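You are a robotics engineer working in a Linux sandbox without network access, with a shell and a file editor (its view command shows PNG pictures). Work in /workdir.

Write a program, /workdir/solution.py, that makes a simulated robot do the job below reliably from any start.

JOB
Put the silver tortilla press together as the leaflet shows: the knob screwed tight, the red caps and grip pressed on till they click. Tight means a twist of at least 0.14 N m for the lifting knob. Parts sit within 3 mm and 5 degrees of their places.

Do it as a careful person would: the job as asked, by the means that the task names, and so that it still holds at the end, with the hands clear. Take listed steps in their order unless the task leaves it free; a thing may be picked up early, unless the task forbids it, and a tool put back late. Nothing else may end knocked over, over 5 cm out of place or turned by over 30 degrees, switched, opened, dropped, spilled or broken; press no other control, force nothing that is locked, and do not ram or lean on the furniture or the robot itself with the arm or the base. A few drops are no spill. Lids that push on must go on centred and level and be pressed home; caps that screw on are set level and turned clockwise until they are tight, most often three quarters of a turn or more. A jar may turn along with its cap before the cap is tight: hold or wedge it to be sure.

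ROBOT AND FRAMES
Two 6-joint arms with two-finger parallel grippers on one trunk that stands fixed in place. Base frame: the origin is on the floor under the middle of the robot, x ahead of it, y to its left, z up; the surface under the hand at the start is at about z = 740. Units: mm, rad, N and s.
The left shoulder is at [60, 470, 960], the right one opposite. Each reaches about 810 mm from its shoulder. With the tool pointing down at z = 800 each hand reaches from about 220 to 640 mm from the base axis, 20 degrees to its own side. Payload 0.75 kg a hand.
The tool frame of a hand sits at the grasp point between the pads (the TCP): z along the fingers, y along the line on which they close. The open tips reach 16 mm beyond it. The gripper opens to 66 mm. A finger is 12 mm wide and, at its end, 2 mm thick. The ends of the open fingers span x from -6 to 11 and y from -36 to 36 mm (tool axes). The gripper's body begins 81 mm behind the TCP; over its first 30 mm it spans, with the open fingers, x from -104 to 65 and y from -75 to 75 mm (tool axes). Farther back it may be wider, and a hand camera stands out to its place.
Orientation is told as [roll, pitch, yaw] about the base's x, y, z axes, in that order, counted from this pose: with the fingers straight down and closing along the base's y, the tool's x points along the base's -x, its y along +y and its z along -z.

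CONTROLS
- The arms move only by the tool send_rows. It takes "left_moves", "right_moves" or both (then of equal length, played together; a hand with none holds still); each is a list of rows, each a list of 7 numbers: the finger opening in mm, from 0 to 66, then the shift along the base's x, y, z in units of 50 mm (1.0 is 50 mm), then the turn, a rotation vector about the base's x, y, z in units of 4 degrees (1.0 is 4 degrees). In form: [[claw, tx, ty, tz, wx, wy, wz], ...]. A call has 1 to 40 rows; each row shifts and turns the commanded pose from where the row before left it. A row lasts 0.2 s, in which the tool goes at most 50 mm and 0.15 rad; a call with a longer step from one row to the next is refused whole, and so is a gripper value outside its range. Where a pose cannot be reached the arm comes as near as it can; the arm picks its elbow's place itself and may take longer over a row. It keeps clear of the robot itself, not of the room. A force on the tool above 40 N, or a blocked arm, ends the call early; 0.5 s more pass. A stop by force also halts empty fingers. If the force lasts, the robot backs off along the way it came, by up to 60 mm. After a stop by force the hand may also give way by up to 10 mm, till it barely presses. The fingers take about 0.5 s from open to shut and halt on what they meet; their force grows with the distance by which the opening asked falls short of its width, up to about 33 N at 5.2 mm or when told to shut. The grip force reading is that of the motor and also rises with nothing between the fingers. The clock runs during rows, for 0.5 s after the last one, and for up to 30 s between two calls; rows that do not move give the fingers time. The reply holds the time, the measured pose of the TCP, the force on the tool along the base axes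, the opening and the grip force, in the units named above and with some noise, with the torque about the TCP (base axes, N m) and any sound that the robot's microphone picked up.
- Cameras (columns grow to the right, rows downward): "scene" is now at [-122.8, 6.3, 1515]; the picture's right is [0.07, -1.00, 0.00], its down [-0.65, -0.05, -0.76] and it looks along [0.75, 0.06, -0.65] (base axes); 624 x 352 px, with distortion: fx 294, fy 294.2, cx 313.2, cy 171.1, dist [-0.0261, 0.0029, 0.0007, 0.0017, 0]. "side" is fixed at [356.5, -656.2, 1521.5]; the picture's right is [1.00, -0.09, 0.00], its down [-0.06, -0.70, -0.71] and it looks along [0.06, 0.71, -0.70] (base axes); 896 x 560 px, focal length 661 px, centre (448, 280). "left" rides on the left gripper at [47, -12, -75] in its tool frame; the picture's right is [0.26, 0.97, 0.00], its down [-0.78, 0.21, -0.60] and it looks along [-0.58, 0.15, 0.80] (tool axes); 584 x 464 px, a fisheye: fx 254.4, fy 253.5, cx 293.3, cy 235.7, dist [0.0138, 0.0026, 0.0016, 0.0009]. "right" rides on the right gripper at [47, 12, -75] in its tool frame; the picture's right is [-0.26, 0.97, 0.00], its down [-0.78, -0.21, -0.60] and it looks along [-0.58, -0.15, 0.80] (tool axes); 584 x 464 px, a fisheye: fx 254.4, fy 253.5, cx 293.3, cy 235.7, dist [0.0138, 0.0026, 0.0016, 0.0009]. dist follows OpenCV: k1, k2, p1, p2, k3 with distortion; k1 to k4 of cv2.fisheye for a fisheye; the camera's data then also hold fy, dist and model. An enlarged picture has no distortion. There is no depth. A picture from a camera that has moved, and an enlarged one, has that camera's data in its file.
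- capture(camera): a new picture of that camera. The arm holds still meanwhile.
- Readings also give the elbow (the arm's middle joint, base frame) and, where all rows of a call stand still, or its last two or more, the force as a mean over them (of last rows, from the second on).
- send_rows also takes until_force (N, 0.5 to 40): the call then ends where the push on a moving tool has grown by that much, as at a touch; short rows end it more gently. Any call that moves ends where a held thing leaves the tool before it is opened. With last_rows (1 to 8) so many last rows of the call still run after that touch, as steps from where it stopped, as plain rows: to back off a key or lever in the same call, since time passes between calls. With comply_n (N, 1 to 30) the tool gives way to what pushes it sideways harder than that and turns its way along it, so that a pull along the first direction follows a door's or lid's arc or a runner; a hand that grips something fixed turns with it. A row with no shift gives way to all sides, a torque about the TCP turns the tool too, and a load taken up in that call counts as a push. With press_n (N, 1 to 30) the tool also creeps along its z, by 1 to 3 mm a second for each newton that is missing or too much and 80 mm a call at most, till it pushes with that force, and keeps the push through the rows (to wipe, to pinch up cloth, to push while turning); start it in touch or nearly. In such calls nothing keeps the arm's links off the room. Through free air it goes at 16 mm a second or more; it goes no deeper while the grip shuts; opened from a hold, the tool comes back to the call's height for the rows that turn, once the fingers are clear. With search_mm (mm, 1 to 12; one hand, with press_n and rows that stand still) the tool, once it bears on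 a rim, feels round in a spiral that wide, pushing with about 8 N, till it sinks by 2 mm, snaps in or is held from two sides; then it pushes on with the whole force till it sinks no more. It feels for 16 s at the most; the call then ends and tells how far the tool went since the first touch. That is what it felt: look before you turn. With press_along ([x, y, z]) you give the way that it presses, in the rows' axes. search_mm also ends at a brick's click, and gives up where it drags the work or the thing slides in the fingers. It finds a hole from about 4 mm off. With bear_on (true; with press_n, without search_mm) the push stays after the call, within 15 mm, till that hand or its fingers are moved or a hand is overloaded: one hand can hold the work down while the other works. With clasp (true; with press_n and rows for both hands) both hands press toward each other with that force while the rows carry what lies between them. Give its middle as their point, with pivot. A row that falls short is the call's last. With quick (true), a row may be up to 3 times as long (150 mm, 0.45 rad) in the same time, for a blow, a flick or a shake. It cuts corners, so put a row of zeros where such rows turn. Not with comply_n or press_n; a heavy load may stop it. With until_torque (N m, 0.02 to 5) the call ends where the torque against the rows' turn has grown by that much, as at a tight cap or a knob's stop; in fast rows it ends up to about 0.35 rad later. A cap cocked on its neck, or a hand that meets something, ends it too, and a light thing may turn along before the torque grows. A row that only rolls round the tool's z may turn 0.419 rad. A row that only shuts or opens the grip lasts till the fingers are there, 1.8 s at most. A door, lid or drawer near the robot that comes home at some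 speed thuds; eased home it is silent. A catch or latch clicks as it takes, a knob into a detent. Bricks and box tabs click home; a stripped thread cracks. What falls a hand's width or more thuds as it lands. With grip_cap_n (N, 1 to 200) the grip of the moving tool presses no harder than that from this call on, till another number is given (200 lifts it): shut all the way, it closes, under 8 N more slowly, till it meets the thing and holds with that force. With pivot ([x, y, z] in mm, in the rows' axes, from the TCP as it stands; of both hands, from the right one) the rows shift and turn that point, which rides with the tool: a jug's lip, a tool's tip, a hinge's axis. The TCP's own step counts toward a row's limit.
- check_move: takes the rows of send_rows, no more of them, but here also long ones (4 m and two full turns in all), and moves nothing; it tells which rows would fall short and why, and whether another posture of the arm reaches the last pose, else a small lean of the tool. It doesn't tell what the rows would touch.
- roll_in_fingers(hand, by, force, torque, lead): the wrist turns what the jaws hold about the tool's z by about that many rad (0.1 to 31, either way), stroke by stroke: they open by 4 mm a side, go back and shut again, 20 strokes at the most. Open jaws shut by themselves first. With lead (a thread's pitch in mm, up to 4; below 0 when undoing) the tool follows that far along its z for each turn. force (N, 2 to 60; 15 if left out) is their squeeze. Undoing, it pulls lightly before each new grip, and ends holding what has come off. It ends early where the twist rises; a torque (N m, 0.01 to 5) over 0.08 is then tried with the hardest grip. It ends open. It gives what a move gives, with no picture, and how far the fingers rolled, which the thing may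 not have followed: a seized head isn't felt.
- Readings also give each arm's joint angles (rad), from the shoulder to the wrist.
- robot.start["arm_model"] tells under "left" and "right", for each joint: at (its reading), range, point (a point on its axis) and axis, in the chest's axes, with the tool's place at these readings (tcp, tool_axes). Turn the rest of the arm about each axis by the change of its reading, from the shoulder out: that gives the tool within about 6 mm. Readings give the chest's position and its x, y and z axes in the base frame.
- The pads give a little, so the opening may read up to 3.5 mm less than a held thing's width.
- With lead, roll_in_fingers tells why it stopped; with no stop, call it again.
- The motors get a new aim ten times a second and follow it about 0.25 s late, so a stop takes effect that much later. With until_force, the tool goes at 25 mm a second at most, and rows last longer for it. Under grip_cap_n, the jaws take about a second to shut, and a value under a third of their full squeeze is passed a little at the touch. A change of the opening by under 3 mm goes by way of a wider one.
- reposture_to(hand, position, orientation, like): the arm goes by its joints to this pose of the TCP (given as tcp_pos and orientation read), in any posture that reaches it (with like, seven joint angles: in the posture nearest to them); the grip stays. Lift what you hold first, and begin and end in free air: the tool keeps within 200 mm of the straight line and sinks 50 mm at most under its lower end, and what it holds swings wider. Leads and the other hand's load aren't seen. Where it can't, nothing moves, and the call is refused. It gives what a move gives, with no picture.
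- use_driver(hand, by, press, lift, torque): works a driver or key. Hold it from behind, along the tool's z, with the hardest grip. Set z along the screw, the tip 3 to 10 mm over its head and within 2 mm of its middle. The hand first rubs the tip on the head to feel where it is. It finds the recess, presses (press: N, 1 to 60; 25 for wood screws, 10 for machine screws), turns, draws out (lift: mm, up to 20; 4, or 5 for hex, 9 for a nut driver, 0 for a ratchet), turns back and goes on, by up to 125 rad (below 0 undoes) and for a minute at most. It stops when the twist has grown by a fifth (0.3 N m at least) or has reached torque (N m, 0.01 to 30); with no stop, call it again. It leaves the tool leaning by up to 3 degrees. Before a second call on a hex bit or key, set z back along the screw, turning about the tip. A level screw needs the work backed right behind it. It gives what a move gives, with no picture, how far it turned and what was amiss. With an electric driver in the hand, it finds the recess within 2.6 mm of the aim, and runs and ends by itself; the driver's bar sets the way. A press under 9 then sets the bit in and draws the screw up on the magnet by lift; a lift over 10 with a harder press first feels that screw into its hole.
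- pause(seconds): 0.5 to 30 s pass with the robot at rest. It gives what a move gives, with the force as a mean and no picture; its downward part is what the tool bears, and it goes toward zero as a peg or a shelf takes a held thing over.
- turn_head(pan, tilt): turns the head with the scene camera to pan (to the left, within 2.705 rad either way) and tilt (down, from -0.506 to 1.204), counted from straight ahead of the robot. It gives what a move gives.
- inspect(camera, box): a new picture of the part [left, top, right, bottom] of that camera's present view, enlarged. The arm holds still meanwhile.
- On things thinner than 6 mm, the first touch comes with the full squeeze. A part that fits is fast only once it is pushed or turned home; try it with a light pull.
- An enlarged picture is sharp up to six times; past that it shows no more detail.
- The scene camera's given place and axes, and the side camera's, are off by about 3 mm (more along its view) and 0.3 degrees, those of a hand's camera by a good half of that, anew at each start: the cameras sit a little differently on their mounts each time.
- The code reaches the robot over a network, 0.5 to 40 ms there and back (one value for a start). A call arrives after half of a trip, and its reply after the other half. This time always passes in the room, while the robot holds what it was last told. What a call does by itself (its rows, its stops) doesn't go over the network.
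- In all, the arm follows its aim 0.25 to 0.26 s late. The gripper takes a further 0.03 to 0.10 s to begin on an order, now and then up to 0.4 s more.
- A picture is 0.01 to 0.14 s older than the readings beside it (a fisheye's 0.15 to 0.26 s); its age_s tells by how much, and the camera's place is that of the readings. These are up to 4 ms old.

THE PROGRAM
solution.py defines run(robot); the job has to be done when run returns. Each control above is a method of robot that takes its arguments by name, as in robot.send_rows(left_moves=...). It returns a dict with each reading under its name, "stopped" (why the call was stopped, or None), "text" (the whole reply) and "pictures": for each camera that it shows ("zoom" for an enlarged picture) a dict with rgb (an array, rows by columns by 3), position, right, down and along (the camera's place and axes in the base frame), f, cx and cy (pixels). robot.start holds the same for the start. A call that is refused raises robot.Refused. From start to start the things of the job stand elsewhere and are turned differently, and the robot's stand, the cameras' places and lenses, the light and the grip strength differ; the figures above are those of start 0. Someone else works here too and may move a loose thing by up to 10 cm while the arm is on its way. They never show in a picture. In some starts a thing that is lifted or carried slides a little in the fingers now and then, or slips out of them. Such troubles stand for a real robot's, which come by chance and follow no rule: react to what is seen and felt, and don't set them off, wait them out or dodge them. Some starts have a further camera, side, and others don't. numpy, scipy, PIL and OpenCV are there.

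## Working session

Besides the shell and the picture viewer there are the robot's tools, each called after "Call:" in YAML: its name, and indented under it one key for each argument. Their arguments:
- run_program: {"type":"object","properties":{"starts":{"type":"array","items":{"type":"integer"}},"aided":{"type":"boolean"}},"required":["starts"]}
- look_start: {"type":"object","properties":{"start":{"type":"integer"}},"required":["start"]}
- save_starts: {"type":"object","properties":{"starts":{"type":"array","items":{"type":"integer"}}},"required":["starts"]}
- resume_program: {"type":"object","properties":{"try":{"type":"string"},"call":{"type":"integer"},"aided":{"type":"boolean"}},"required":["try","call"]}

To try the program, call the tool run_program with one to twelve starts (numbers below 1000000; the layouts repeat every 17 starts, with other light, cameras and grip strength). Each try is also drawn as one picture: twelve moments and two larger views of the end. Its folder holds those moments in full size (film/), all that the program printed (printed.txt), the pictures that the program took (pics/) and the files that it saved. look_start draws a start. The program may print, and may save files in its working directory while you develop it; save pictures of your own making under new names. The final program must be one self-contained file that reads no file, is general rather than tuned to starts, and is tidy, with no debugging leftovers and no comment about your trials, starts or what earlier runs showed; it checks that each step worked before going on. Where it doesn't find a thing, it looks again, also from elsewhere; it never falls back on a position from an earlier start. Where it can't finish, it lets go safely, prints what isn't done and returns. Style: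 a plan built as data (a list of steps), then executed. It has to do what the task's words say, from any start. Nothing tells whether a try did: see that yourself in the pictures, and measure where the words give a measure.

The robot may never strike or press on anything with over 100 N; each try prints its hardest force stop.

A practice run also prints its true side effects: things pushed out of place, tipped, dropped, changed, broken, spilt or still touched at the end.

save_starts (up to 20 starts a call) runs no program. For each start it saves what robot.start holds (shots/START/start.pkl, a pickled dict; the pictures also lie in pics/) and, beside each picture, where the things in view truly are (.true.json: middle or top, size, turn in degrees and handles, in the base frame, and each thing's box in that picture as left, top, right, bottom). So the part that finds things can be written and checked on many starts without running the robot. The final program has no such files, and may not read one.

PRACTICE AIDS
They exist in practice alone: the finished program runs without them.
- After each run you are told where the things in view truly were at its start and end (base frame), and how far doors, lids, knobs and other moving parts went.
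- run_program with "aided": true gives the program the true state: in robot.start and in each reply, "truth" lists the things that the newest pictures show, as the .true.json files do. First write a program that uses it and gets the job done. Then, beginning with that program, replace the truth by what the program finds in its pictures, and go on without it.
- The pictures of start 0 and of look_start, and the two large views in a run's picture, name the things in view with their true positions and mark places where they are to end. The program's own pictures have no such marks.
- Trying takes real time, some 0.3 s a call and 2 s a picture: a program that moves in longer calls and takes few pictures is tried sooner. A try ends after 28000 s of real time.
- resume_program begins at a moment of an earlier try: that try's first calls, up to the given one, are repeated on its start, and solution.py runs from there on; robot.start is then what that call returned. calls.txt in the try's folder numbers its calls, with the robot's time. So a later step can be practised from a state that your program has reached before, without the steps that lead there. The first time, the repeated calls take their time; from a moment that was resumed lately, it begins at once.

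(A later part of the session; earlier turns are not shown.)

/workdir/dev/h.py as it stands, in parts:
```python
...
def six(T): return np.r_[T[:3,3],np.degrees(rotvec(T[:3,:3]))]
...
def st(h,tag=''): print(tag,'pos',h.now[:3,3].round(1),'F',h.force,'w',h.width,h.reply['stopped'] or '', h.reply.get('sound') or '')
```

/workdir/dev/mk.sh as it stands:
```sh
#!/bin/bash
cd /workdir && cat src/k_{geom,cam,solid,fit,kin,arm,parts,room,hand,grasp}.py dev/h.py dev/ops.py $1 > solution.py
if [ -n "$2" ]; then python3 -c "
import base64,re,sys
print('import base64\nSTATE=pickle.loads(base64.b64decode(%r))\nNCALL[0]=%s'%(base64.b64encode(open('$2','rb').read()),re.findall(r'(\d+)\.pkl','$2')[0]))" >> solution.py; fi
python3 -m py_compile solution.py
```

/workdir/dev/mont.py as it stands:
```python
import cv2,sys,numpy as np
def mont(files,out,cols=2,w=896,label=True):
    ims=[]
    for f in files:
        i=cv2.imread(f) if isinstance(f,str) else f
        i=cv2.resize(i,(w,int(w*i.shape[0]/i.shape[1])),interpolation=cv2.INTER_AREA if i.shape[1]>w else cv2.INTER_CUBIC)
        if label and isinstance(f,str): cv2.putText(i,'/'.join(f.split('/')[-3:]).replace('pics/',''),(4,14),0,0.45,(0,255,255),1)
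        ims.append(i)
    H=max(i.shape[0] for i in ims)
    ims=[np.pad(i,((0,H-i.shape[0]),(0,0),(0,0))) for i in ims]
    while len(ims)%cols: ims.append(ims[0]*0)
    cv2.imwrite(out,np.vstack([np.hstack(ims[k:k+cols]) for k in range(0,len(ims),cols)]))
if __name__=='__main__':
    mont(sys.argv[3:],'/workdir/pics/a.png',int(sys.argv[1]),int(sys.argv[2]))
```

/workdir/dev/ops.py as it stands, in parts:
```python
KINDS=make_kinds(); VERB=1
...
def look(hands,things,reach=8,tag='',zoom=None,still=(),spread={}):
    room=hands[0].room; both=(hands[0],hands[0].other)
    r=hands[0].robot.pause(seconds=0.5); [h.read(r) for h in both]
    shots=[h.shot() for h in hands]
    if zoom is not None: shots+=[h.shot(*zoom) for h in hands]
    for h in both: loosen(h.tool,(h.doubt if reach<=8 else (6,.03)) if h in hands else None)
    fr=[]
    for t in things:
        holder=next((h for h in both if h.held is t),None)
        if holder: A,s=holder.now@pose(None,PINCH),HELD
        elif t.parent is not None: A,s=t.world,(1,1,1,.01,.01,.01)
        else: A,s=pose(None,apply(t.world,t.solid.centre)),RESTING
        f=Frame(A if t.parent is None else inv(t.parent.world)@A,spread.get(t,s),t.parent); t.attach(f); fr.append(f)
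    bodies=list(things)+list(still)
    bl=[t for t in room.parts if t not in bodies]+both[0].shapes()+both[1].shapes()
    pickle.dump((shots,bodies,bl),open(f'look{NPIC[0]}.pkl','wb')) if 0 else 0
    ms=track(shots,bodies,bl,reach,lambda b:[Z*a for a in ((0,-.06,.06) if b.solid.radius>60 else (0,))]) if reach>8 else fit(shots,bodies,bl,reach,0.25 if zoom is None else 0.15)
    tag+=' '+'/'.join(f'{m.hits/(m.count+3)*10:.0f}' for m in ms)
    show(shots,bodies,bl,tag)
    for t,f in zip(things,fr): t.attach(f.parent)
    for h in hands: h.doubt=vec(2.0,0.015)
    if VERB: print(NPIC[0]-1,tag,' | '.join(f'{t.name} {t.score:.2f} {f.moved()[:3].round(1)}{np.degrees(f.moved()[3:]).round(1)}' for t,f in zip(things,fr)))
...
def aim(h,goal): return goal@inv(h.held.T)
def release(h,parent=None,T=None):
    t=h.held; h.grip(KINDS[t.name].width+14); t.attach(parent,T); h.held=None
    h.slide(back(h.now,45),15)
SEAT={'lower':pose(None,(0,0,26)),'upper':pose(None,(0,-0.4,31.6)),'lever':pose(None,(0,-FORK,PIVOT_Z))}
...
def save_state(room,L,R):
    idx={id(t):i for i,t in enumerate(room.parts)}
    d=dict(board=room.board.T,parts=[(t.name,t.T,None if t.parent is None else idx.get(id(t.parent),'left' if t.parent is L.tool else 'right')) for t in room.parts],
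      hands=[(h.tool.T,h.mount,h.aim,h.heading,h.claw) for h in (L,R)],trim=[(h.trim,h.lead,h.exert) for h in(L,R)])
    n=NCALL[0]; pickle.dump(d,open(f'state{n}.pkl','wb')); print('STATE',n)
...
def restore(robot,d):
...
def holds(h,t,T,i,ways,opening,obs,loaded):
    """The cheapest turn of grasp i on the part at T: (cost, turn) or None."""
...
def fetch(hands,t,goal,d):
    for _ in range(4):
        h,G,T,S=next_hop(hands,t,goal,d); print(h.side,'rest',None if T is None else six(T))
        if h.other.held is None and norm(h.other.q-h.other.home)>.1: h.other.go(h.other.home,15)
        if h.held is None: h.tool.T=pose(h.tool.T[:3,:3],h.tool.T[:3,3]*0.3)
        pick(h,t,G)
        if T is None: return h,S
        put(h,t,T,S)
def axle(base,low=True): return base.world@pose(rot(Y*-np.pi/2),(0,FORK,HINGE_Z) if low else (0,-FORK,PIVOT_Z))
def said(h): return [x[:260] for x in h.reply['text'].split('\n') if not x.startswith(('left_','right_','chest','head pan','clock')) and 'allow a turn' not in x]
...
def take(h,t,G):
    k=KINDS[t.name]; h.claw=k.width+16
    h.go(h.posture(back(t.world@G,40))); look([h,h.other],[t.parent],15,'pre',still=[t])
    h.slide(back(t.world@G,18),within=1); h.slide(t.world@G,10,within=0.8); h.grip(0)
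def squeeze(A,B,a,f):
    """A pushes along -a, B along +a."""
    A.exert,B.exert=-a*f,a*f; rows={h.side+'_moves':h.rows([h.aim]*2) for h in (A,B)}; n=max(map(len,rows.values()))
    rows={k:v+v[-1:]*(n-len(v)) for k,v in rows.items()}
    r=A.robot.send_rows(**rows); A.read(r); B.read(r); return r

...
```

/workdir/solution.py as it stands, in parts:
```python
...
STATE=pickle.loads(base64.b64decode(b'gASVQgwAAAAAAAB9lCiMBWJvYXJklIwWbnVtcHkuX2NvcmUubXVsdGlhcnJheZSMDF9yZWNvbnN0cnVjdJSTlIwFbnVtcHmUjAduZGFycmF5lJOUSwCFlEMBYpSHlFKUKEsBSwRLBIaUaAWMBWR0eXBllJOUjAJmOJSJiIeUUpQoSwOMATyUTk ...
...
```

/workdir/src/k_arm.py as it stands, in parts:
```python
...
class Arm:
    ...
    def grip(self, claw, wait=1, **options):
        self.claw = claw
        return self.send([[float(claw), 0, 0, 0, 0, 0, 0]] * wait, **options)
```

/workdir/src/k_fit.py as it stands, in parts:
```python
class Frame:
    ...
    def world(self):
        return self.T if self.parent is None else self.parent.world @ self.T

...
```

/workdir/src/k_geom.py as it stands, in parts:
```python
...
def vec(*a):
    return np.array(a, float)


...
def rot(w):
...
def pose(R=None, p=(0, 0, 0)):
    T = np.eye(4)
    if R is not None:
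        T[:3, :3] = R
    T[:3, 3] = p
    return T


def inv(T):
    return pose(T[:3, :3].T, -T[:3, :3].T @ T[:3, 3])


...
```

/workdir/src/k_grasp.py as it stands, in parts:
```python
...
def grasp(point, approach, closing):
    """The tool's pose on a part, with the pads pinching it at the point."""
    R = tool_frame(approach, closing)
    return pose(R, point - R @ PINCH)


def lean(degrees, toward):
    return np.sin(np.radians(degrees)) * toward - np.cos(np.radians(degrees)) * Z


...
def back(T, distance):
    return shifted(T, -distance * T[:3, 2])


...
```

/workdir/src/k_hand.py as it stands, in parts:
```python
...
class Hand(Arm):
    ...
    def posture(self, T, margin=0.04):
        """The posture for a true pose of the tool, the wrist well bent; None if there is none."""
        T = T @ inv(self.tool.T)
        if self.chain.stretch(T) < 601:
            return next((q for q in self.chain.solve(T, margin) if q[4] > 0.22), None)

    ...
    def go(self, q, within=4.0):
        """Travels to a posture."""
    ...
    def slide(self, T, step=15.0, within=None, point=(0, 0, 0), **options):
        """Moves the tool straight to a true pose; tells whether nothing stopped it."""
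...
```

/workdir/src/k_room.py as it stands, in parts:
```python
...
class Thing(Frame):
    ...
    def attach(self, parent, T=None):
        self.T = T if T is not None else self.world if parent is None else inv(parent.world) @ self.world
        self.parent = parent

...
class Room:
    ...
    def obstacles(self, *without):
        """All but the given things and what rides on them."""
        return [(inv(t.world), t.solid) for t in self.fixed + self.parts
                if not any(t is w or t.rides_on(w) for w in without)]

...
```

View /workdir/pics/a.png

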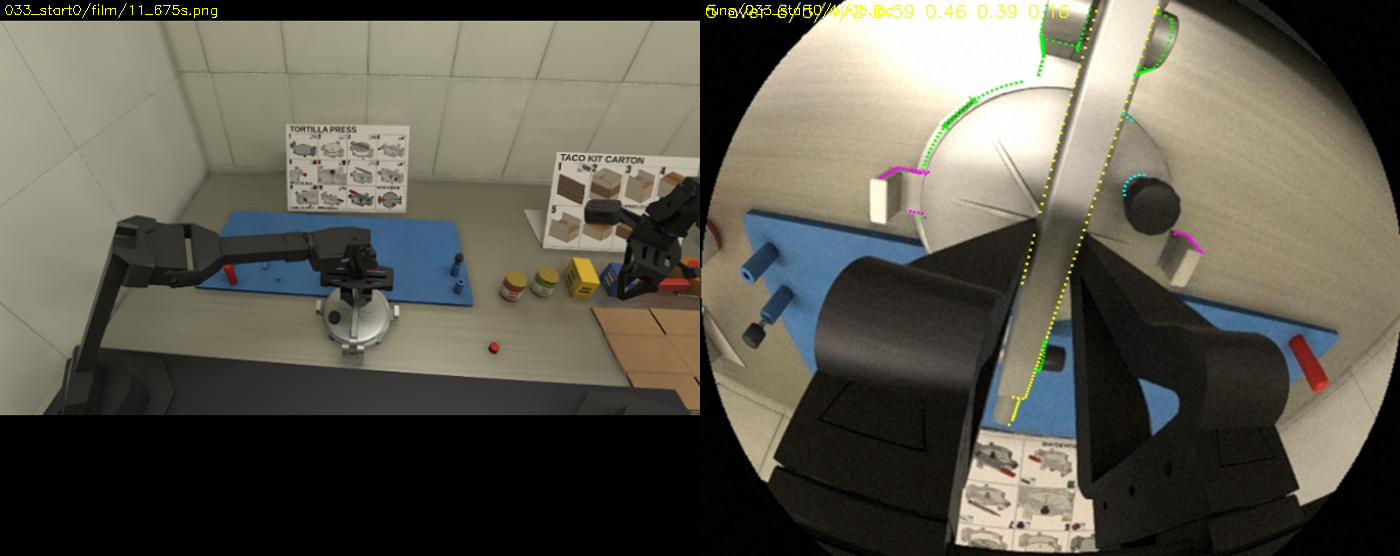

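```bash
cd /workdir; python3 dev/mont.py 2 584 runs/033_start0/o002.jpg runs/033_start0/o004.jpg
```

```text
(no output)
```

View /workdir/pics/a.png

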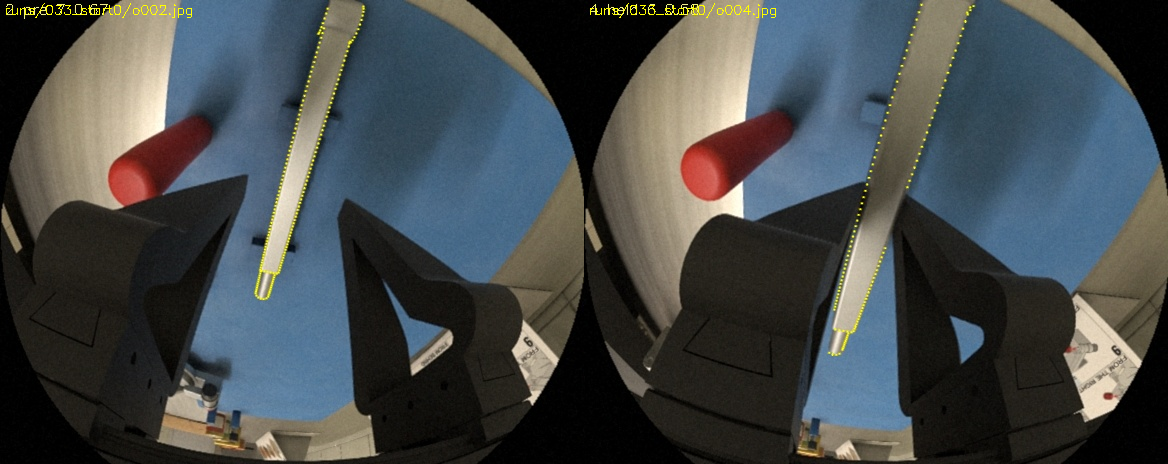

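```bash
cd /workdir; cat > dev/e27.py <<'EOF'
def main(robot):
    room,L,R,P=restore(robot,STATE); base=P['base'][0]; up=P['upper'][0]
    KINDS['lever'].grasps=[grasp(vec(0,35,-1),lean(a,Y),-X) for a in (0,15,-15,30,-30)]
    t=P['lever'][0]; h,S=fetch([L,R],t,base.world@SEAT['lever'],Z*35)
    e=lambda: six(inv(base.world@SEAT['lever'])@t.world@inv(S)).round(1)
    goal=lambda dx,dz,roll: base.world@SEAT['lever']@pose(rot(Y*np.radians(-roll)),(dx,0,dz))@S
    s=1
    h.go(h.posture(aim(h,goal(0,45,0)))); look([h],[t,base],20,'over',still=P['lower']+[up]); print(e(),six(S),six(t.T))
    pt=lambda: t.T[:3,3]
    h.slide(aim(h,goal(4*s,31,18*s)),5,within=0.8,point=pt()); look([h],[t,base],4,'near',still=P['lower']+[up]); print(e())
    save_state(room,L,R)
    h.slide(aim(h,goal(4*s,29,18*s)),5,within=0.8,point=pt()); print(e())
    for dx,dz,roll in((4,21,18),(-4,18.5,18),(-2.5,13,0),(0,6,0),(0,-3,0)):
        h.slide(aim(h,goal(dx*s,dz,roll*s)),2.5,touching=True); print(e(),h.force)
        look([h],[t,base],4,'down',still=P['lower']+[up]); print('   ',e())
    release(h,base); look([h],[t,base],12,'after',spread={t:(3,.03)},still=P['lower']+[up]); print(e())
    save_state(room,L,R)
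EOF
dev/mk.sh dev/e27.py runs/033_start0/state509.pkl
```

```text
(no output)
```

Call:
resume_program:
  try: "033_start0"
  call: 509

```text
start 0: the program ran to its end; ended at 709 s after 47 calls; force stops 0; side effects: none; picture: runs/034_start0/film.png
truly, at the start (base frame, mm): press base middle [558.0, 137.0, 798.0], turned -74.0 degrees; lower press plate middle [668.0, 466.0, 766.0], turned -115.0 degrees; upper press plate middle [588.0, -105.0, 772.0], turned -90.0 degrees; press lever middle [497.0, 376.0, 770.0], turned -180.0 degrees; pivot pin middle [447.0, -240.0, 792.0], turned -90.0 degrees; pivot pin middle [507.0, -240.0, 792.0], turned -90.0 degrees; pin cap middle [356.0, -176.0, 749.0], turned 55.0 degrees; pin cap middle [457.0, -153.0, 761.0], turned -89.0 degrees; lever grip middle [430.0, 387.0, 791.0], turned -92.0 degrees; lifting knob middle [679.0, -291.0, 753.0], turned 86.0 degrees; red salsa jar middle [452.0, -385.0, 776.0], turned -100.0 degrees; green salsa jar middle [472.0, -475.0, 776.0], turned -98.0 degrees; blue parts board middle [572.0, 110.0, 768.0], turned -90.0 degrees
truly, at the end (base frame, mm): press base middle [343.0, 30.0, 793.0], turned -91.0 degrees; lower press plate middle [344.0, 29.0, 786.0], turned 90.0 degrees; upper press plate middle [362.0, 33.0, 800.0], turned -92.0 degrees; press lever middle [323.0, 23.0, 832.0], turned -90.0 degrees; pivot pin middle [453.0, 33.0, 800.0], turned -3.0 degrees; pivot pin middle [504.0, -241.0, 792.0], turned -90.0 degrees; pin cap middle [452.0, -5.0, 800.0], turned 176.0 degrees; pin cap middle [287.0, -303.0, 749.0], turned 119.0 degrees; lever grip middle [430.0, 387.0, 791.0], turned -93.0 degrees; lifting knob middle [308.0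, 82.0, 799.0], turned 168.0 degrees; red salsa jar middle [452.0, -385.0, 776.0], turned -100.0 degrees; green salsa jar middle [472.0, -475.0, 776.0], turned -98.0 degrees; brown carton left wall middle [297.0, -665.0, 748.0], turned to 2.0 degrees (shut 90.0, open 0.0); blue parts board middle [570.0, 109.0, 768.0], turned -90.0 degrees; brown carton left bottom flap middle [212.0, -665.0, 748.0], turned to 0.0 degrees (shut 90.0, open 0.0); masa flour box middle [492.0, -580.0, 777.0], turned -7.0 degrees
truly, parts that move: brown carton left wall turns from 90 (shut) to 0 (open) degrees: 2 at the start, 2 to 2 on the way, 2 at the end; brown carton left bottom flap turns from 90 (shut) to 0 (open) degrees: 0 at the start, 0 to 0 on the way, 0 at the end; brown carton left top flap turns from 90 (shut) to 0 (open) degrees: 0 at the start, 0 to 0 on the way, 0 at the end
lever picks lllll goals l1 l3 r1 r3
left rest None
0 pre 7 lever 0.71 [ 1.4 -2.9 -0.1][-0.1  0.   0.6]
1 near 6 lever 0.63 [-0.3 -0.3  0. ][ 0.  0. -0.]
2 held 6 lever 0.62 [ 1.2  0.9 -1.5][-0.2  2.8 -0.2]
3 over 7/6/5/1 lever 0.67 [-1.1 -0.4 -2.3][-1.1 -2.5  0.7] | base 0.61 [ 0.2 -0.5  0.3][-0.2  0.1 -0. ]
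[-0.2 -2.3 38.6  1.7  3.1 -0.1] [0. 0. 0. 0. 0. 0.] [  34.39    0.6    -2.89  118.87 -118.24  -14.49]
4 near 5/6/5/1 lever 0.47 [-2.6 -0.  -0.6][-0.4 -1.3  0.5] | base 0.63 [-1.4 -1.4 -0. ][-0.   0.2 -0.3]
[  1.1   4.2  31.    2.1 -17.9   0.4]
STATE 532
[  2.2   0.5  28.3  -0.1 -17.9   0. ]
[  2.5   0.8  21.8  -0.  -17.6   0.2] [-1.8  3.   3.5]
5 down 4/6/6/1 lever 0.38 [ 0.2 -0.4 -2.1][-0.1  0.5  0.9] | base 0.62 [ 0.   0.2 -0.1][-0. -0. -0.]
    [  2.3   0.4  24.4  -0.2 -17.4  -0.8]
[ -1.4  -0.2  22.6   0.  -18.4  -0.2] [ 0.2 -5.7  0.4]
6 down 5/6/6/2 lever 0.46 [-0.5 -0.4  0.7][-0.  -1.3 -0.1] | base 0.59 [ 0.  -0.2 -0. ][-0.  0.  0.]
    [ -1.9   0.5  21.2   1.3 -18.1   0.1]
[-0.1  0.9 19.7  0.3 -0.9 -0.1] [-2.4  5.5  5.3]
7 down 4/7/5/1 lever 0.44 [ 1.9 -0.1 -0.9][0.8 4.3 0.6] | base 0.68 [1.1 0.9 0.1][ 0.1 -0.2  0.1]
    [ 0.5 -1.8 23.1 -4.6 -1.8 -1.1]
[ 4.2 -1.7 19.6  0.3 -1.1 -0.5] [-5.3  6.8 16.2]
8 down 5/6/6/1 lever 0.47 [-1.6  0.3  0.6][ 0.6  6.8 -0.2] | base 0.64 [-0.2 -0.3 -0. ][-0.  0. -0.]
    [ 3.3  1.4 23.6 -6.3 -1.8 -0.8]
[ 8.2  0.8 18.6  0.7 -2.1 -0.4] [-7.4  7.3 20.6]
9 down 5/6/6/1 lever 0.48 [ 1.7 -0.2 -1.8][ 1.3  7.5 -0.7] | base 0.60 [-0.5 -0.6  0. ][-0.  -0.  -0.1]
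    [ 7.5  0.6 23.5 -6.7 -3.6 -0.4]
10 after 4/6/5/2 lever 0.39 [ 1.1  0.2 -0.8][-0.1  0.6  0. ] | base 0.57 [0.1 0.1 0. ][-0.   0.   0.1]
[ 8.5  0.8 23.1 -6.6 -3.  -0.3]
STATE 556
```

```bash
cd /workdir; python3 dev/mont.py 3 500 runs/034_start0/o00{3,4,5,6,7,8}.jpg
```

```text
(no output)
```

View /workdir/pics/a.png

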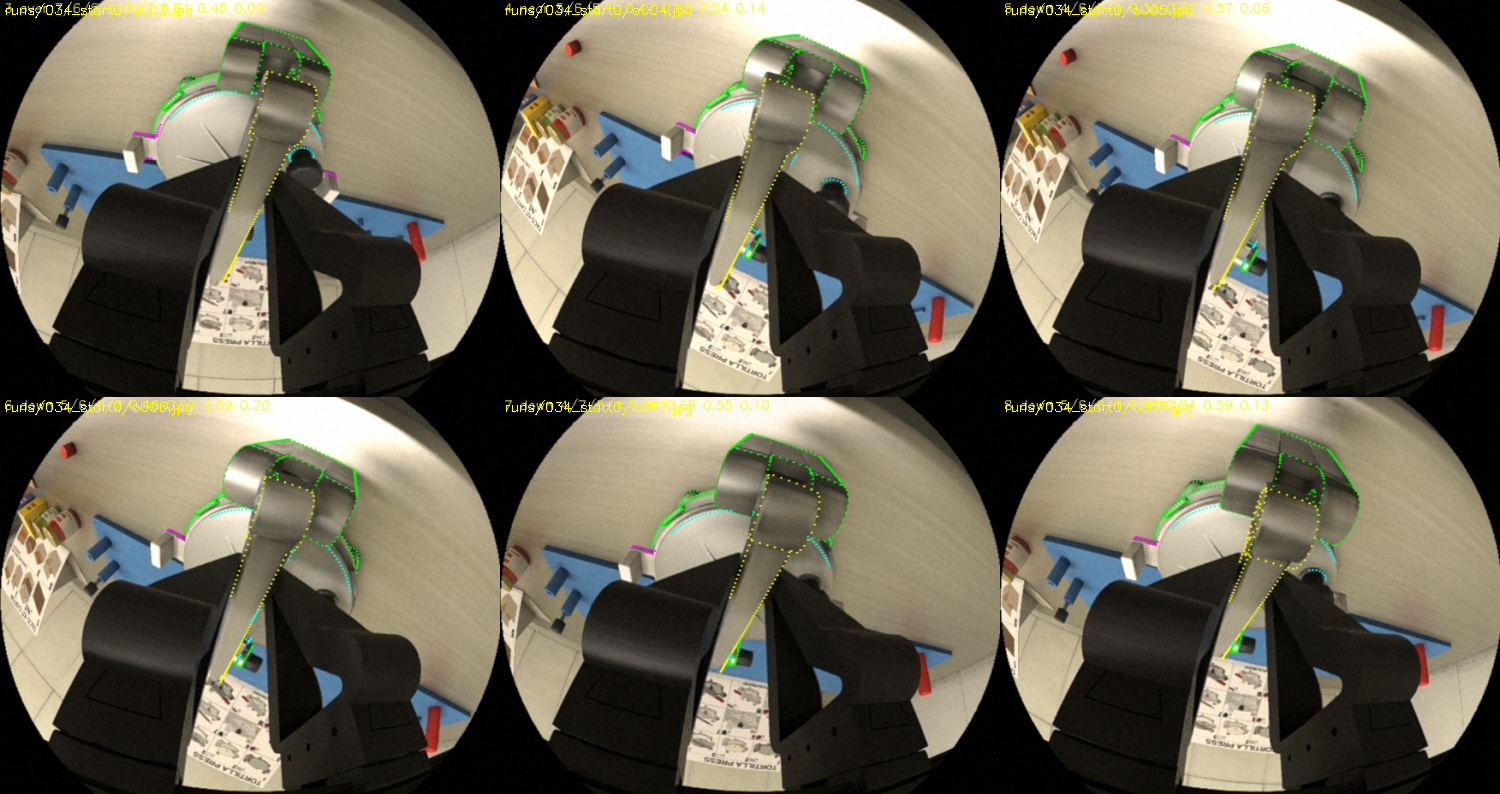

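```bash
cd /workdir; cat > dev/e28.py <<'EOF'
def main(robot):
    global VERB; VERB=0
    room,L,R,P=restore(robot,STATE); base=P['base'][0]; up=P['upper'][0]; t=P['lever'][0]; h=L
    e=lambda: six(inv(base.world@SEAT['lever'])@t.world).round(1)
    pt=lambda: t.T[:3,3]
    see=lambda r=4: look([h],[t,base],r,'',still=P['lower']+[up])
    for s,ox,oz in ((1,0,0),(-1,0,0),(1,1.5,2),(-1,-1.5,2),(1,-1.5,-2),(-1,1.5,-2)):
        goal=lambda dx,dz,roll: base.world@SEAT['lever']@pose(rot(Y*np.radians(-roll*s)),(dx*s+ox,0,dz+oz))
        h.slide(aim(h,goal(4,34,7)),5,within=1.5,point=pt()); see(6)
        h.slide(aim(h,goal(4,29,7)),5,within=0.8,point=pt()); print('--',s,ox,oz,e())
        h.slide(aim(h,goal(4,21,7)),2.5,touching=True)
        h.slide(aim(h,goal(-6,17,7)),2,touching=True); a=e()[:3]
        h.slide(aim(h,goal(-4,12,5)),2,touching=True); b=e()[:3]; f=h.force; see(); print(a,b,f,e())
        if e()[2]<20:
            h.slide(aim(h,goal(0,5,0)),2.5,touching=True);  h.slide(aim(h,goal(0,-3-oz,0)),2.5,touching=True); see(); print('   in',e(),h.force)
            if (s,ox)==(-1,1.5): break
        h.slide(aim(h,goal(0,33,0)),4,touching=True)
    release(h,base); look([h],[t,base],12,'after',spread={t:(3,.03)},still=P['lower']+[up]); print(e())
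    save_state(room,L,R)
EOF
dev/mk.sh dev/e28.py runs/034_start0/state532.pkl
```

```text
(no output)
```

Call:
resume_program:
  try: "034_start0"
  call: 532

```text
start 0: the program ran to its end; ended at 794 s after 105 calls; force stops 0; side effects: none; picture: runs/035_start0/film.png
truly, at the start (base frame, mm): press base middle [558.0, 137.0, 798.0], turned -74.0 degrees; lower press plate middle [668.0, 466.0, 766.0], turned -115.0 degrees; upper press plate middle [588.0, -105.0, 772.0], turned -90.0 degrees; press lever middle [497.0, 376.0, 770.0], turned -180.0 degrees; pivot pin middle [447.0, -240.0, 792.0], turned -90.0 degrees; pivot pin middle [507.0, -240.0, 792.0], turned -90.0 degrees; pin cap middle [356.0, -176.0, 749.0], turned 55.0 degrees; pin cap middle [457.0, -153.0, 761.0], turned -89.0 degrees; lever grip middle [430.0, 387.0, 791.0], turned -92.0 degrees; lifting knob middle [679.0, -291.0, 753.0], turned 86.0 degrees; red salsa jar middle [452.0, -385.0, 776.0], turned -100.0 degrees; green salsa jar middle [472.0, -475.0, 776.0], turned -98.0 degrees; blue parts board middle [572.0, 110.0, 768.0], turned -90.0 degrees
truly, at the end (base frame, mm): press base middle [343.0, 30.0, 793.0], turned -91.0 degrees; lower press plate middle [344.0, 29.0, 786.0], turned 90.0 degrees; upper press plate middle [362.0, 33.0, 800.0], turned -92.0 degrees; press lever middle [325.0, 30.0, 824.0], turned -90.0 degrees; pivot pin middle [452.0, 33.0, 800.0], turned -4.0 degrees; pivot pin middle [504.0, -241.0, 792.0], turned -90.0 degrees; pin cap middle [451.0, -5.0, 800.0], turned 176.0 degrees; pin cap middle [287.0, -303.0, 749.0], turned 119.0 degrees; lever grip middle [430.0, 387.0, 791.0], turned -93.0 degrees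; lifting knob middle [308.0, 82.0, 799.0], turned 168.0 degrees; red salsa jar middle [452.0, -385.0, 776.0], turned -100.0 degrees; green salsa jar middle [472.0, -475.0, 776.0], turned -98.0 degrees; blue parts board middle [570.0, 109.0, 768.0], turned -90.0 degrees; brown carton left wall middle [297.0, -665.0, 748.0], turned to 2.0 degrees (shut 90.0, open 0.0); brown carton left bottom flap middle [212.0, -665.0, 748.0], turned to 0.0 degrees (shut 90.0, open 0.0); masa flour box middle [492.0, -580.0, 777.0], turned -7.0 degrees
truly, parts that move: brown carton left wall turns from 90 (shut) to 0 (open) degrees: 2 at the start, 2 to 2 on the way, 2 at the end; brown carton left bottom flap turns from 90 (shut) to 0 (open) degrees: 0 at the start, 0 to 0 on the way, 0 at the end
-- 1 0 0 [ 3.4  0.5 29.3 -0.  -6.9  0.1]
[-2.  -0.8 19.9] [-0.8  0.6 14.5] [-0.8  3.5 -0.2] [-1.1  0.9 15.5 -1.1 -5.7  0.4]
   in [ 0.2 -1.5  0.4  0.5 -0.7 -1.2] [-2.2  9.4  6.2]
-- -1 0 0 [-4.8  0.3 28.6 -0.2  7.3  0.2]
[ 1.8  0.2 17.6] [ 1.4  0.6 10.6] [ 0.9 -5.3 -2. ] [ 0.9  0.7 12.1 -3.3  5.6 -0.4]
   in [-0.   1.  -0.8  3.  -1.6 -0.7] [-0.1 -0.7  4.1]
-- 1 1.5 2 [ 4.8 -0.3 31.8  0.  -7.4  0.2]
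[-1.1  0.7 21.2] [-0.6 -0.1 15.4] [-1.4  3.4 -1. ] [-0.9  0.3 15.9  1.  -5.9 -0.2]
   in [ 0.8  1.6  0.7  0.4  0.3 -0.9] [-3.  11.1  5.8]
-- -1 -1.5 2 [-5.2 -0.3 31.   0.3  6.9  0.1]
[ 1.4 -0.3 17.4] [ 1.2 -1.4  9.9] [ 1.4 -6.9 -3.2] [ 1.3 -0.9 13.1 -4.5  5.2  0.9]
   in [-0.2 -1.1  0.   0.9 -0.7 -0.1] [-2.3 -1.2  7.8]
-- 1 -1.5 -2 [ 2.3  1.3 27.3  0.3 -7.2  0.1]
[-1.4  0.4 19.6] [-1.  -1.9 14.2] [ 0.5 -0.1  0.6] [-1.  -1.3 15.4 -1.9 -5.7  0.2]
   in [ 0.3 -0.9 -0.4  2.6 -2.5 -1.1] [-1.3  4.3  4.7]
-- -1 1.5 -2 [-2.6 -1.  26.5  0.   7.2  0.3]
[ 2.9  1.6 17.5] [ 2.   2.  10.4] [ 2.  -2.9 -0.2] [ 1.1  3.1 13.2 -3.5  8.5 -1.9]
   in [-0.1  3.1 -0.9  3.8  1.  -1.3] [-2.   3.2  4.2]
[ 0.2  2.9 -3.   3.8 -0.2 -0.4]
STATE 637
```

```bash
cd /workdir
sed -i "s/    bl=\[t for t in room.parts if t not in bodies\]+both\[0\].shapes()+both\[1\].shapes()/    bl=[t for t in room.parts if t not in bodies]+both[0].shapes()+both[1].shapes()+[t for t in room.fixed if t.name=='sockets']/" dev/ops.py
cat > dev/e29.py <<'EOF'
def main(robot):
    room,L,R,P=restore(robot,STATE); base=P['base'][0]; up=P['upper'][0]; lev=P['lever'][0]; lev.T=SEAT['lever'].copy()
    t=P['pin'][1]; ax=lambda: axle(base,False); still=P['lower']+[up,lev]
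    goal=lambda d: ax()@pose(None,(0,0,24.2-60+d))
    h,S=fetch([L,R],t,goal(0),ax()[:3,2]*75)
    e=lambda: six(inv(goal(0)@S)@t.world).round(1)
    h.go(h.posture(aim(h,goal(78)@S))); look([h],[t,base],15,'over',still=still); print(e())
    h.slide(aim(h,goal(65)@S),5,within=0.8,point=t.T[:3,3]); look([h],[t,base],3,'near',still=still); print(e())
    save_state(room,L,R)
    h.slide(aim(h,goal(63)@S),5,within=0.8,point=t.T[:3,3])
    for d in(50,40,25,10,-2):
        h.slide(aim(h,goal(d)@S),2.5,touching=True); print(d,e(),h.force,said(h))
    look([h],[t,base],4,'in',still=still); print('   ',e())
    release(h,base); look([h],[t,base],4,'after',spread={t:(.5,.5,3,.01,.01,.01)},still=still); print(e())
    pin=t; h.go(h.home)
    save_state(room,L,R)
    t=min(P['cap'],key=lambda t:t.world[1,3])
    goal=lambda d: ax()@pose(rot(X*np.pi),(0,0,-24.5-d))
    h,S=fetch([L,R],t,goal(0),goal(0)[:3,2]*25); o=h.other
    h.go(h.posture(aim(h,goal(28)@S)))
    obs=room.obstacles(L.tool,R.tool,pin)
    c=[(v[0],i,v[1]) for i in range(21) if (v:=holds(o,pin,pin.world,i,[],38,obs,False))]; _,i,S2=min(c,key=lambda x:x[0]); print(i)
    take(o,pin,S2@KINDS['pin'].grasps[i]); st(o,'holds')
    look([L,R],[t,base],20,'over',still=still+[pin]); print(e())
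    h.slide(aim(h,goal(16)@S),5,within=0.8,point=t.T[:3,3]); look([L,R],[t,base],3,'near',still=still+[pin]); print(e())
    h.slide(aim(h,goal(14)@S),5,within=0.8,point=t.T[:3,3])
    h.slide(aim(h,goal(1)@S),2,touching=True); print(e(),h.force,said(h))
    a=goal(0)[:3,2]
    for f in range(3,31,3):
        r=squeeze(h,o,a,f)
        if r['stopped'] or r.get('heard'): break
    print(f,e()[:3],r['stopped'],r.get('heard'))
    squeeze(h,o,a,0)
    o.grip(36); release(h,base); o.slide(back(o.now,45))
    t.attach(base,inv(base.world)@goal(0)); L.go(L.home); R.go(R.home)
    save_state(room,L,R)
EOF
dev/mk.sh dev/e29.py runs/035_start0/state637.pkl
```

```text
(no output)
```

Call:
resume_program:
  try: "035_start0"
  call: 637

```text
start 0: the program ran to its end; ended at 954 s after 136 calls; force stops 5, the hardest at 42 N; side effects: none; picture: runs/036_start0/film.png
truly, at the start (base frame, mm): press base middle [558.0, 137.0, 798.0], turned -74.0 degrees; lower press plate middle [668.0, 466.0, 766.0], turned -115.0 degrees; upper press plate middle [588.0, -105.0, 772.0], turned -90.0 degrees; press lever middle [497.0, 376.0, 770.0], turned -180.0 degrees; pivot pin middle [447.0, -240.0, 792.0], turned -90.0 degrees; pivot pin middle [507.0, -240.0, 792.0], turned -90.0 degrees; pin cap middle [356.0, -176.0, 749.0], turned 55.0 degrees; pin cap middle [457.0, -153.0, 761.0], turned -89.0 degrees; lever grip middle [430.0, 387.0, 791.0], turned -92.0 degrees; lifting knob middle [679.0, -291.0, 753.0], turned 86.0 degrees; red salsa jar middle [452.0, -385.0, 776.0], turned -100.0 degrees; green salsa jar middle [472.0, -475.0, 776.0], turned -98.0 degrees; blue parts board middle [572.0, 110.0, 768.0], turned -90.0 degrees
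truly, at the end (base frame, mm): press base middle [337.0, 25.0, 793.0], turned -86.0 degrees; lower press plate middle [338.0, 24.0, 786.0], turned 95.0 degrees; upper press plate middle [356.0, 29.0, 800.0], turned -87.0 degrees; press lever middle [318.0, 22.0, 824.0], turned -86.0 degrees; pivot pin middle [446.0, 37.0, 800.0], turned 1.0 degrees; pivot pin middle [223.0, 45.0, 815.0], turned 179.0 degrees; pin cap middle [449.0, -2.0, 800.0], turned -178.0 degrees; pin cap middle [223.0, -54.0, 751.0], turned 39.0 degrees; lever grip middle [430.0, 387.0, 791.0], turned -93.0 degrees; lifting knob middle [298.0, 73.0, 799.0], turned 173.0 degrees; red salsa jar middle [449.0, -392.0, 776.0], turned -96.0 degrees; green salsa jar middle [472.0, -475.0, 776.0], turned -98.0 degrees; brown carton left wall middle [297.0, -665.0, 748.0], turned to 2.0 degrees (shut 90.0, open 0.0); masa flour box middle [492.0, -580.0, 777.0], turned -7.0 degrees; brown carton left bottom flap middle [212.0, -665.0, 748.0], turned to 0.0 degrees (shut 90.0, open 0.0); brown carton left top flap middle [382.0, -665.0, 748.0], turned to 0.0 degrees (shut 90.0, open 0.0)
truly, parts that move: brown carton left wall turns from 90 (shut) to 0 (open) degrees: 2 at the start, 2 to 2 on the way, 2 at the end; brown carton left bottom flap turns from 90 (shut) to 0 (open) degrees: 0 at the start, 0 to 0 on the way, 0 at the end; brown carton left top flap turns from 90 (shut) to 0 (open) degrees: 0 at the start, 0 to 0 on the way, 0 at the end
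r16
right rest [ 350.   -244.64  750.91  -90.73   52.38   90.73]
0 pre 3 pin 0.28 [-3.5 -0.6  0.1][-0.   0.2  9.7]
1 near 2 pin 0.19 [-1.   2.9  0. ][-0.1  0.   0. ]
2 held 3 pin 0.34 [-0.1 -0.2 -0.8][-0.7 -2.3  1.3]
3 put 7 pin 0.75 [ 5.2 -5.9 -0.6][4.9 2.8 0.1]
pin picks llrrrrrrrrrrrr goals l5 l6 l7 l8 l9 l10 l11 l12 l13 l14 l15 l16 r15 r16
right rest None
4 pre 8 pin 0.80 [ -4.9 -10.9  -0.2][ 0.   0.  -1.7]
5 near 7 pin 0.66 [ 0.1 -1.6  0.5][0.4 0.2 0.2]
6 held 6 pin 0.59 [-1.1 -0.5 -0.8][ 0. -0.  0.]
7 over 7/5/7/2 pin 0.67 [ 0.3 -0.1  0.4][0.1 4.5 0.3] | base 0.45 [0.4 2.5 0.2][-0.  -0.1 -2.8]
[-2.1 -4.1 60.8  4.  -2.5  1.9]
8 near 7/4/6/2 pin 0.69 [ 0.  -0.1 -0.2][0.  0.1 0. ] | base 0.37 [-0.3  0.8  0.1][-0.1  0.1  0. ]
[ 0.8  0.9 63.3 -0.6  0.1  0.1]
STATE 681
50 [-3.7 -0.3 49.2 -0.2 -0.2  0.4] [ 3.9  8.9 -3.6] []
40 [-3.5 -0.2 38.5 -0.1 -0.4  0.3] [ 3.6  8.5 -3.6] []
25 [-3.2 -0.1 22.4 -0.2 -0.5  0.4] [ 4.8  8.5 -3.7] []
10 [-0.7 -1.2 11.2  0.1  0.6 -0. ] [ 3.8 13.4 -4.5] []
-2 [ 0.7 -4.3  1.7  1.   1.  -0.2] [ 2.  14.1 -5.3] []
9 in 5/1/0/1 pin 0.49 [-2.2  0.2  1.7][0.9 5.5 1.6] | base 0.13 [-1.6  1.8  0.3][ 0.3  0.1 -0.6]
    [ 5.6 -1.5  1.   2.8 -5.3 -0.2]
10 after 1/2/3/1/1 pin 0.11 [ 0.1 -0.1  1.5][0.3 0.1 0. ] | base 0.16 [ 0.1  0.2 -0. ][-0.3 -0.  -0.1]
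[ 4.9  2.  -1.   1.6 -5.9  0.2]
STATE 699
cap picks rrrrrrrrrr goals l11 l12 l13 l14 l15 l16 r7 r8 r9 r10 r11 r12 r13 r14
right rest None
11 pre 8 cap 0.83 [-1.6 -5.8 -0. ][ -0.9  -0.3 -12. ]
12 near 7 cap 0.66 [-4.5 -0.8 -1.3][-0.1  0.2 -0.1]
13 held 7 cap 0.66 [ 2.7 -0.1  1.3][-0.2  1.8 -0.2]
14
15 pre 1/7/6 base 0.36 [-1.6 -0.9 -0.1][-0.2 -0.3  5.6]
holds pos [238.3  61.5 841. ] F [1.  9.4 8.2] w 0.0  
17 over 2/1/3/6/8/6/5/0/5/1 cap 0.77 [-0.2 -0.7 -0.7][-0.  -2.1 -0.1] | base 0.42 [-0.2 -0.7 -0. ][ 0.2 -0.5 -0.5]
[ 0.9 13.  16.9  4.1  9.  -1.6]
19 near 2/1/3/6/8/6/5/0/5/4 cap 0.78 [ 0.1  0.2 -0.3][ 0.2 -0.5  0.2] | base 0.45 [-0.4  0.2 -0.1][-0.1  0.   0.3]
[-0.7  5.  19.7  0.9  1.5 -0. ]
[-22.6  -9.7  -2.9  -1.4   4.   -0.4] [-0.1 -1.1  0.1] ['stops so far: 4, the hardest at 42 N', 'stopped in row 4 (right hand): the force on the tool passed its limit at 42 N (the readings are from after the stop) (hand on the other arm); the commanded pose is now the measured one']
24 [-32.1 -13.8  -6.4] stopped in row 2 (left hand): the force on the tool passed its limit at 40 N (the readings are from after the stop) (hand on the other arm); the commanded pose is now the measured one None
STATE 773
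```

```bash
cd /workdir; python3 dev/mont.py 3 500 runs/036_start0/o0{00,07,08,09,15,16}.jpg; head -5 runs/036_start0/printed.txt
```

```text
pin picks rrrrrrrrrrr goals l5 l6 l7 l8 l9 l10 l11 l12 l13 l14 l15 l16 r15 r16
right rest [ 350.   -244.64  750.91  -90.73   52.38   90.73]
0 pre 3 pin 0.28 [-3.5 -0.6  0.1][-0.   0.2  9.7]
1 near 2 pin 0.19 [-1.   2.9  0. ][-0.1  0.   0. ]
2 held 3 pin 0.34 [-0.1 -0.2 -0.8][-0.7 -2.3  1.3]
```

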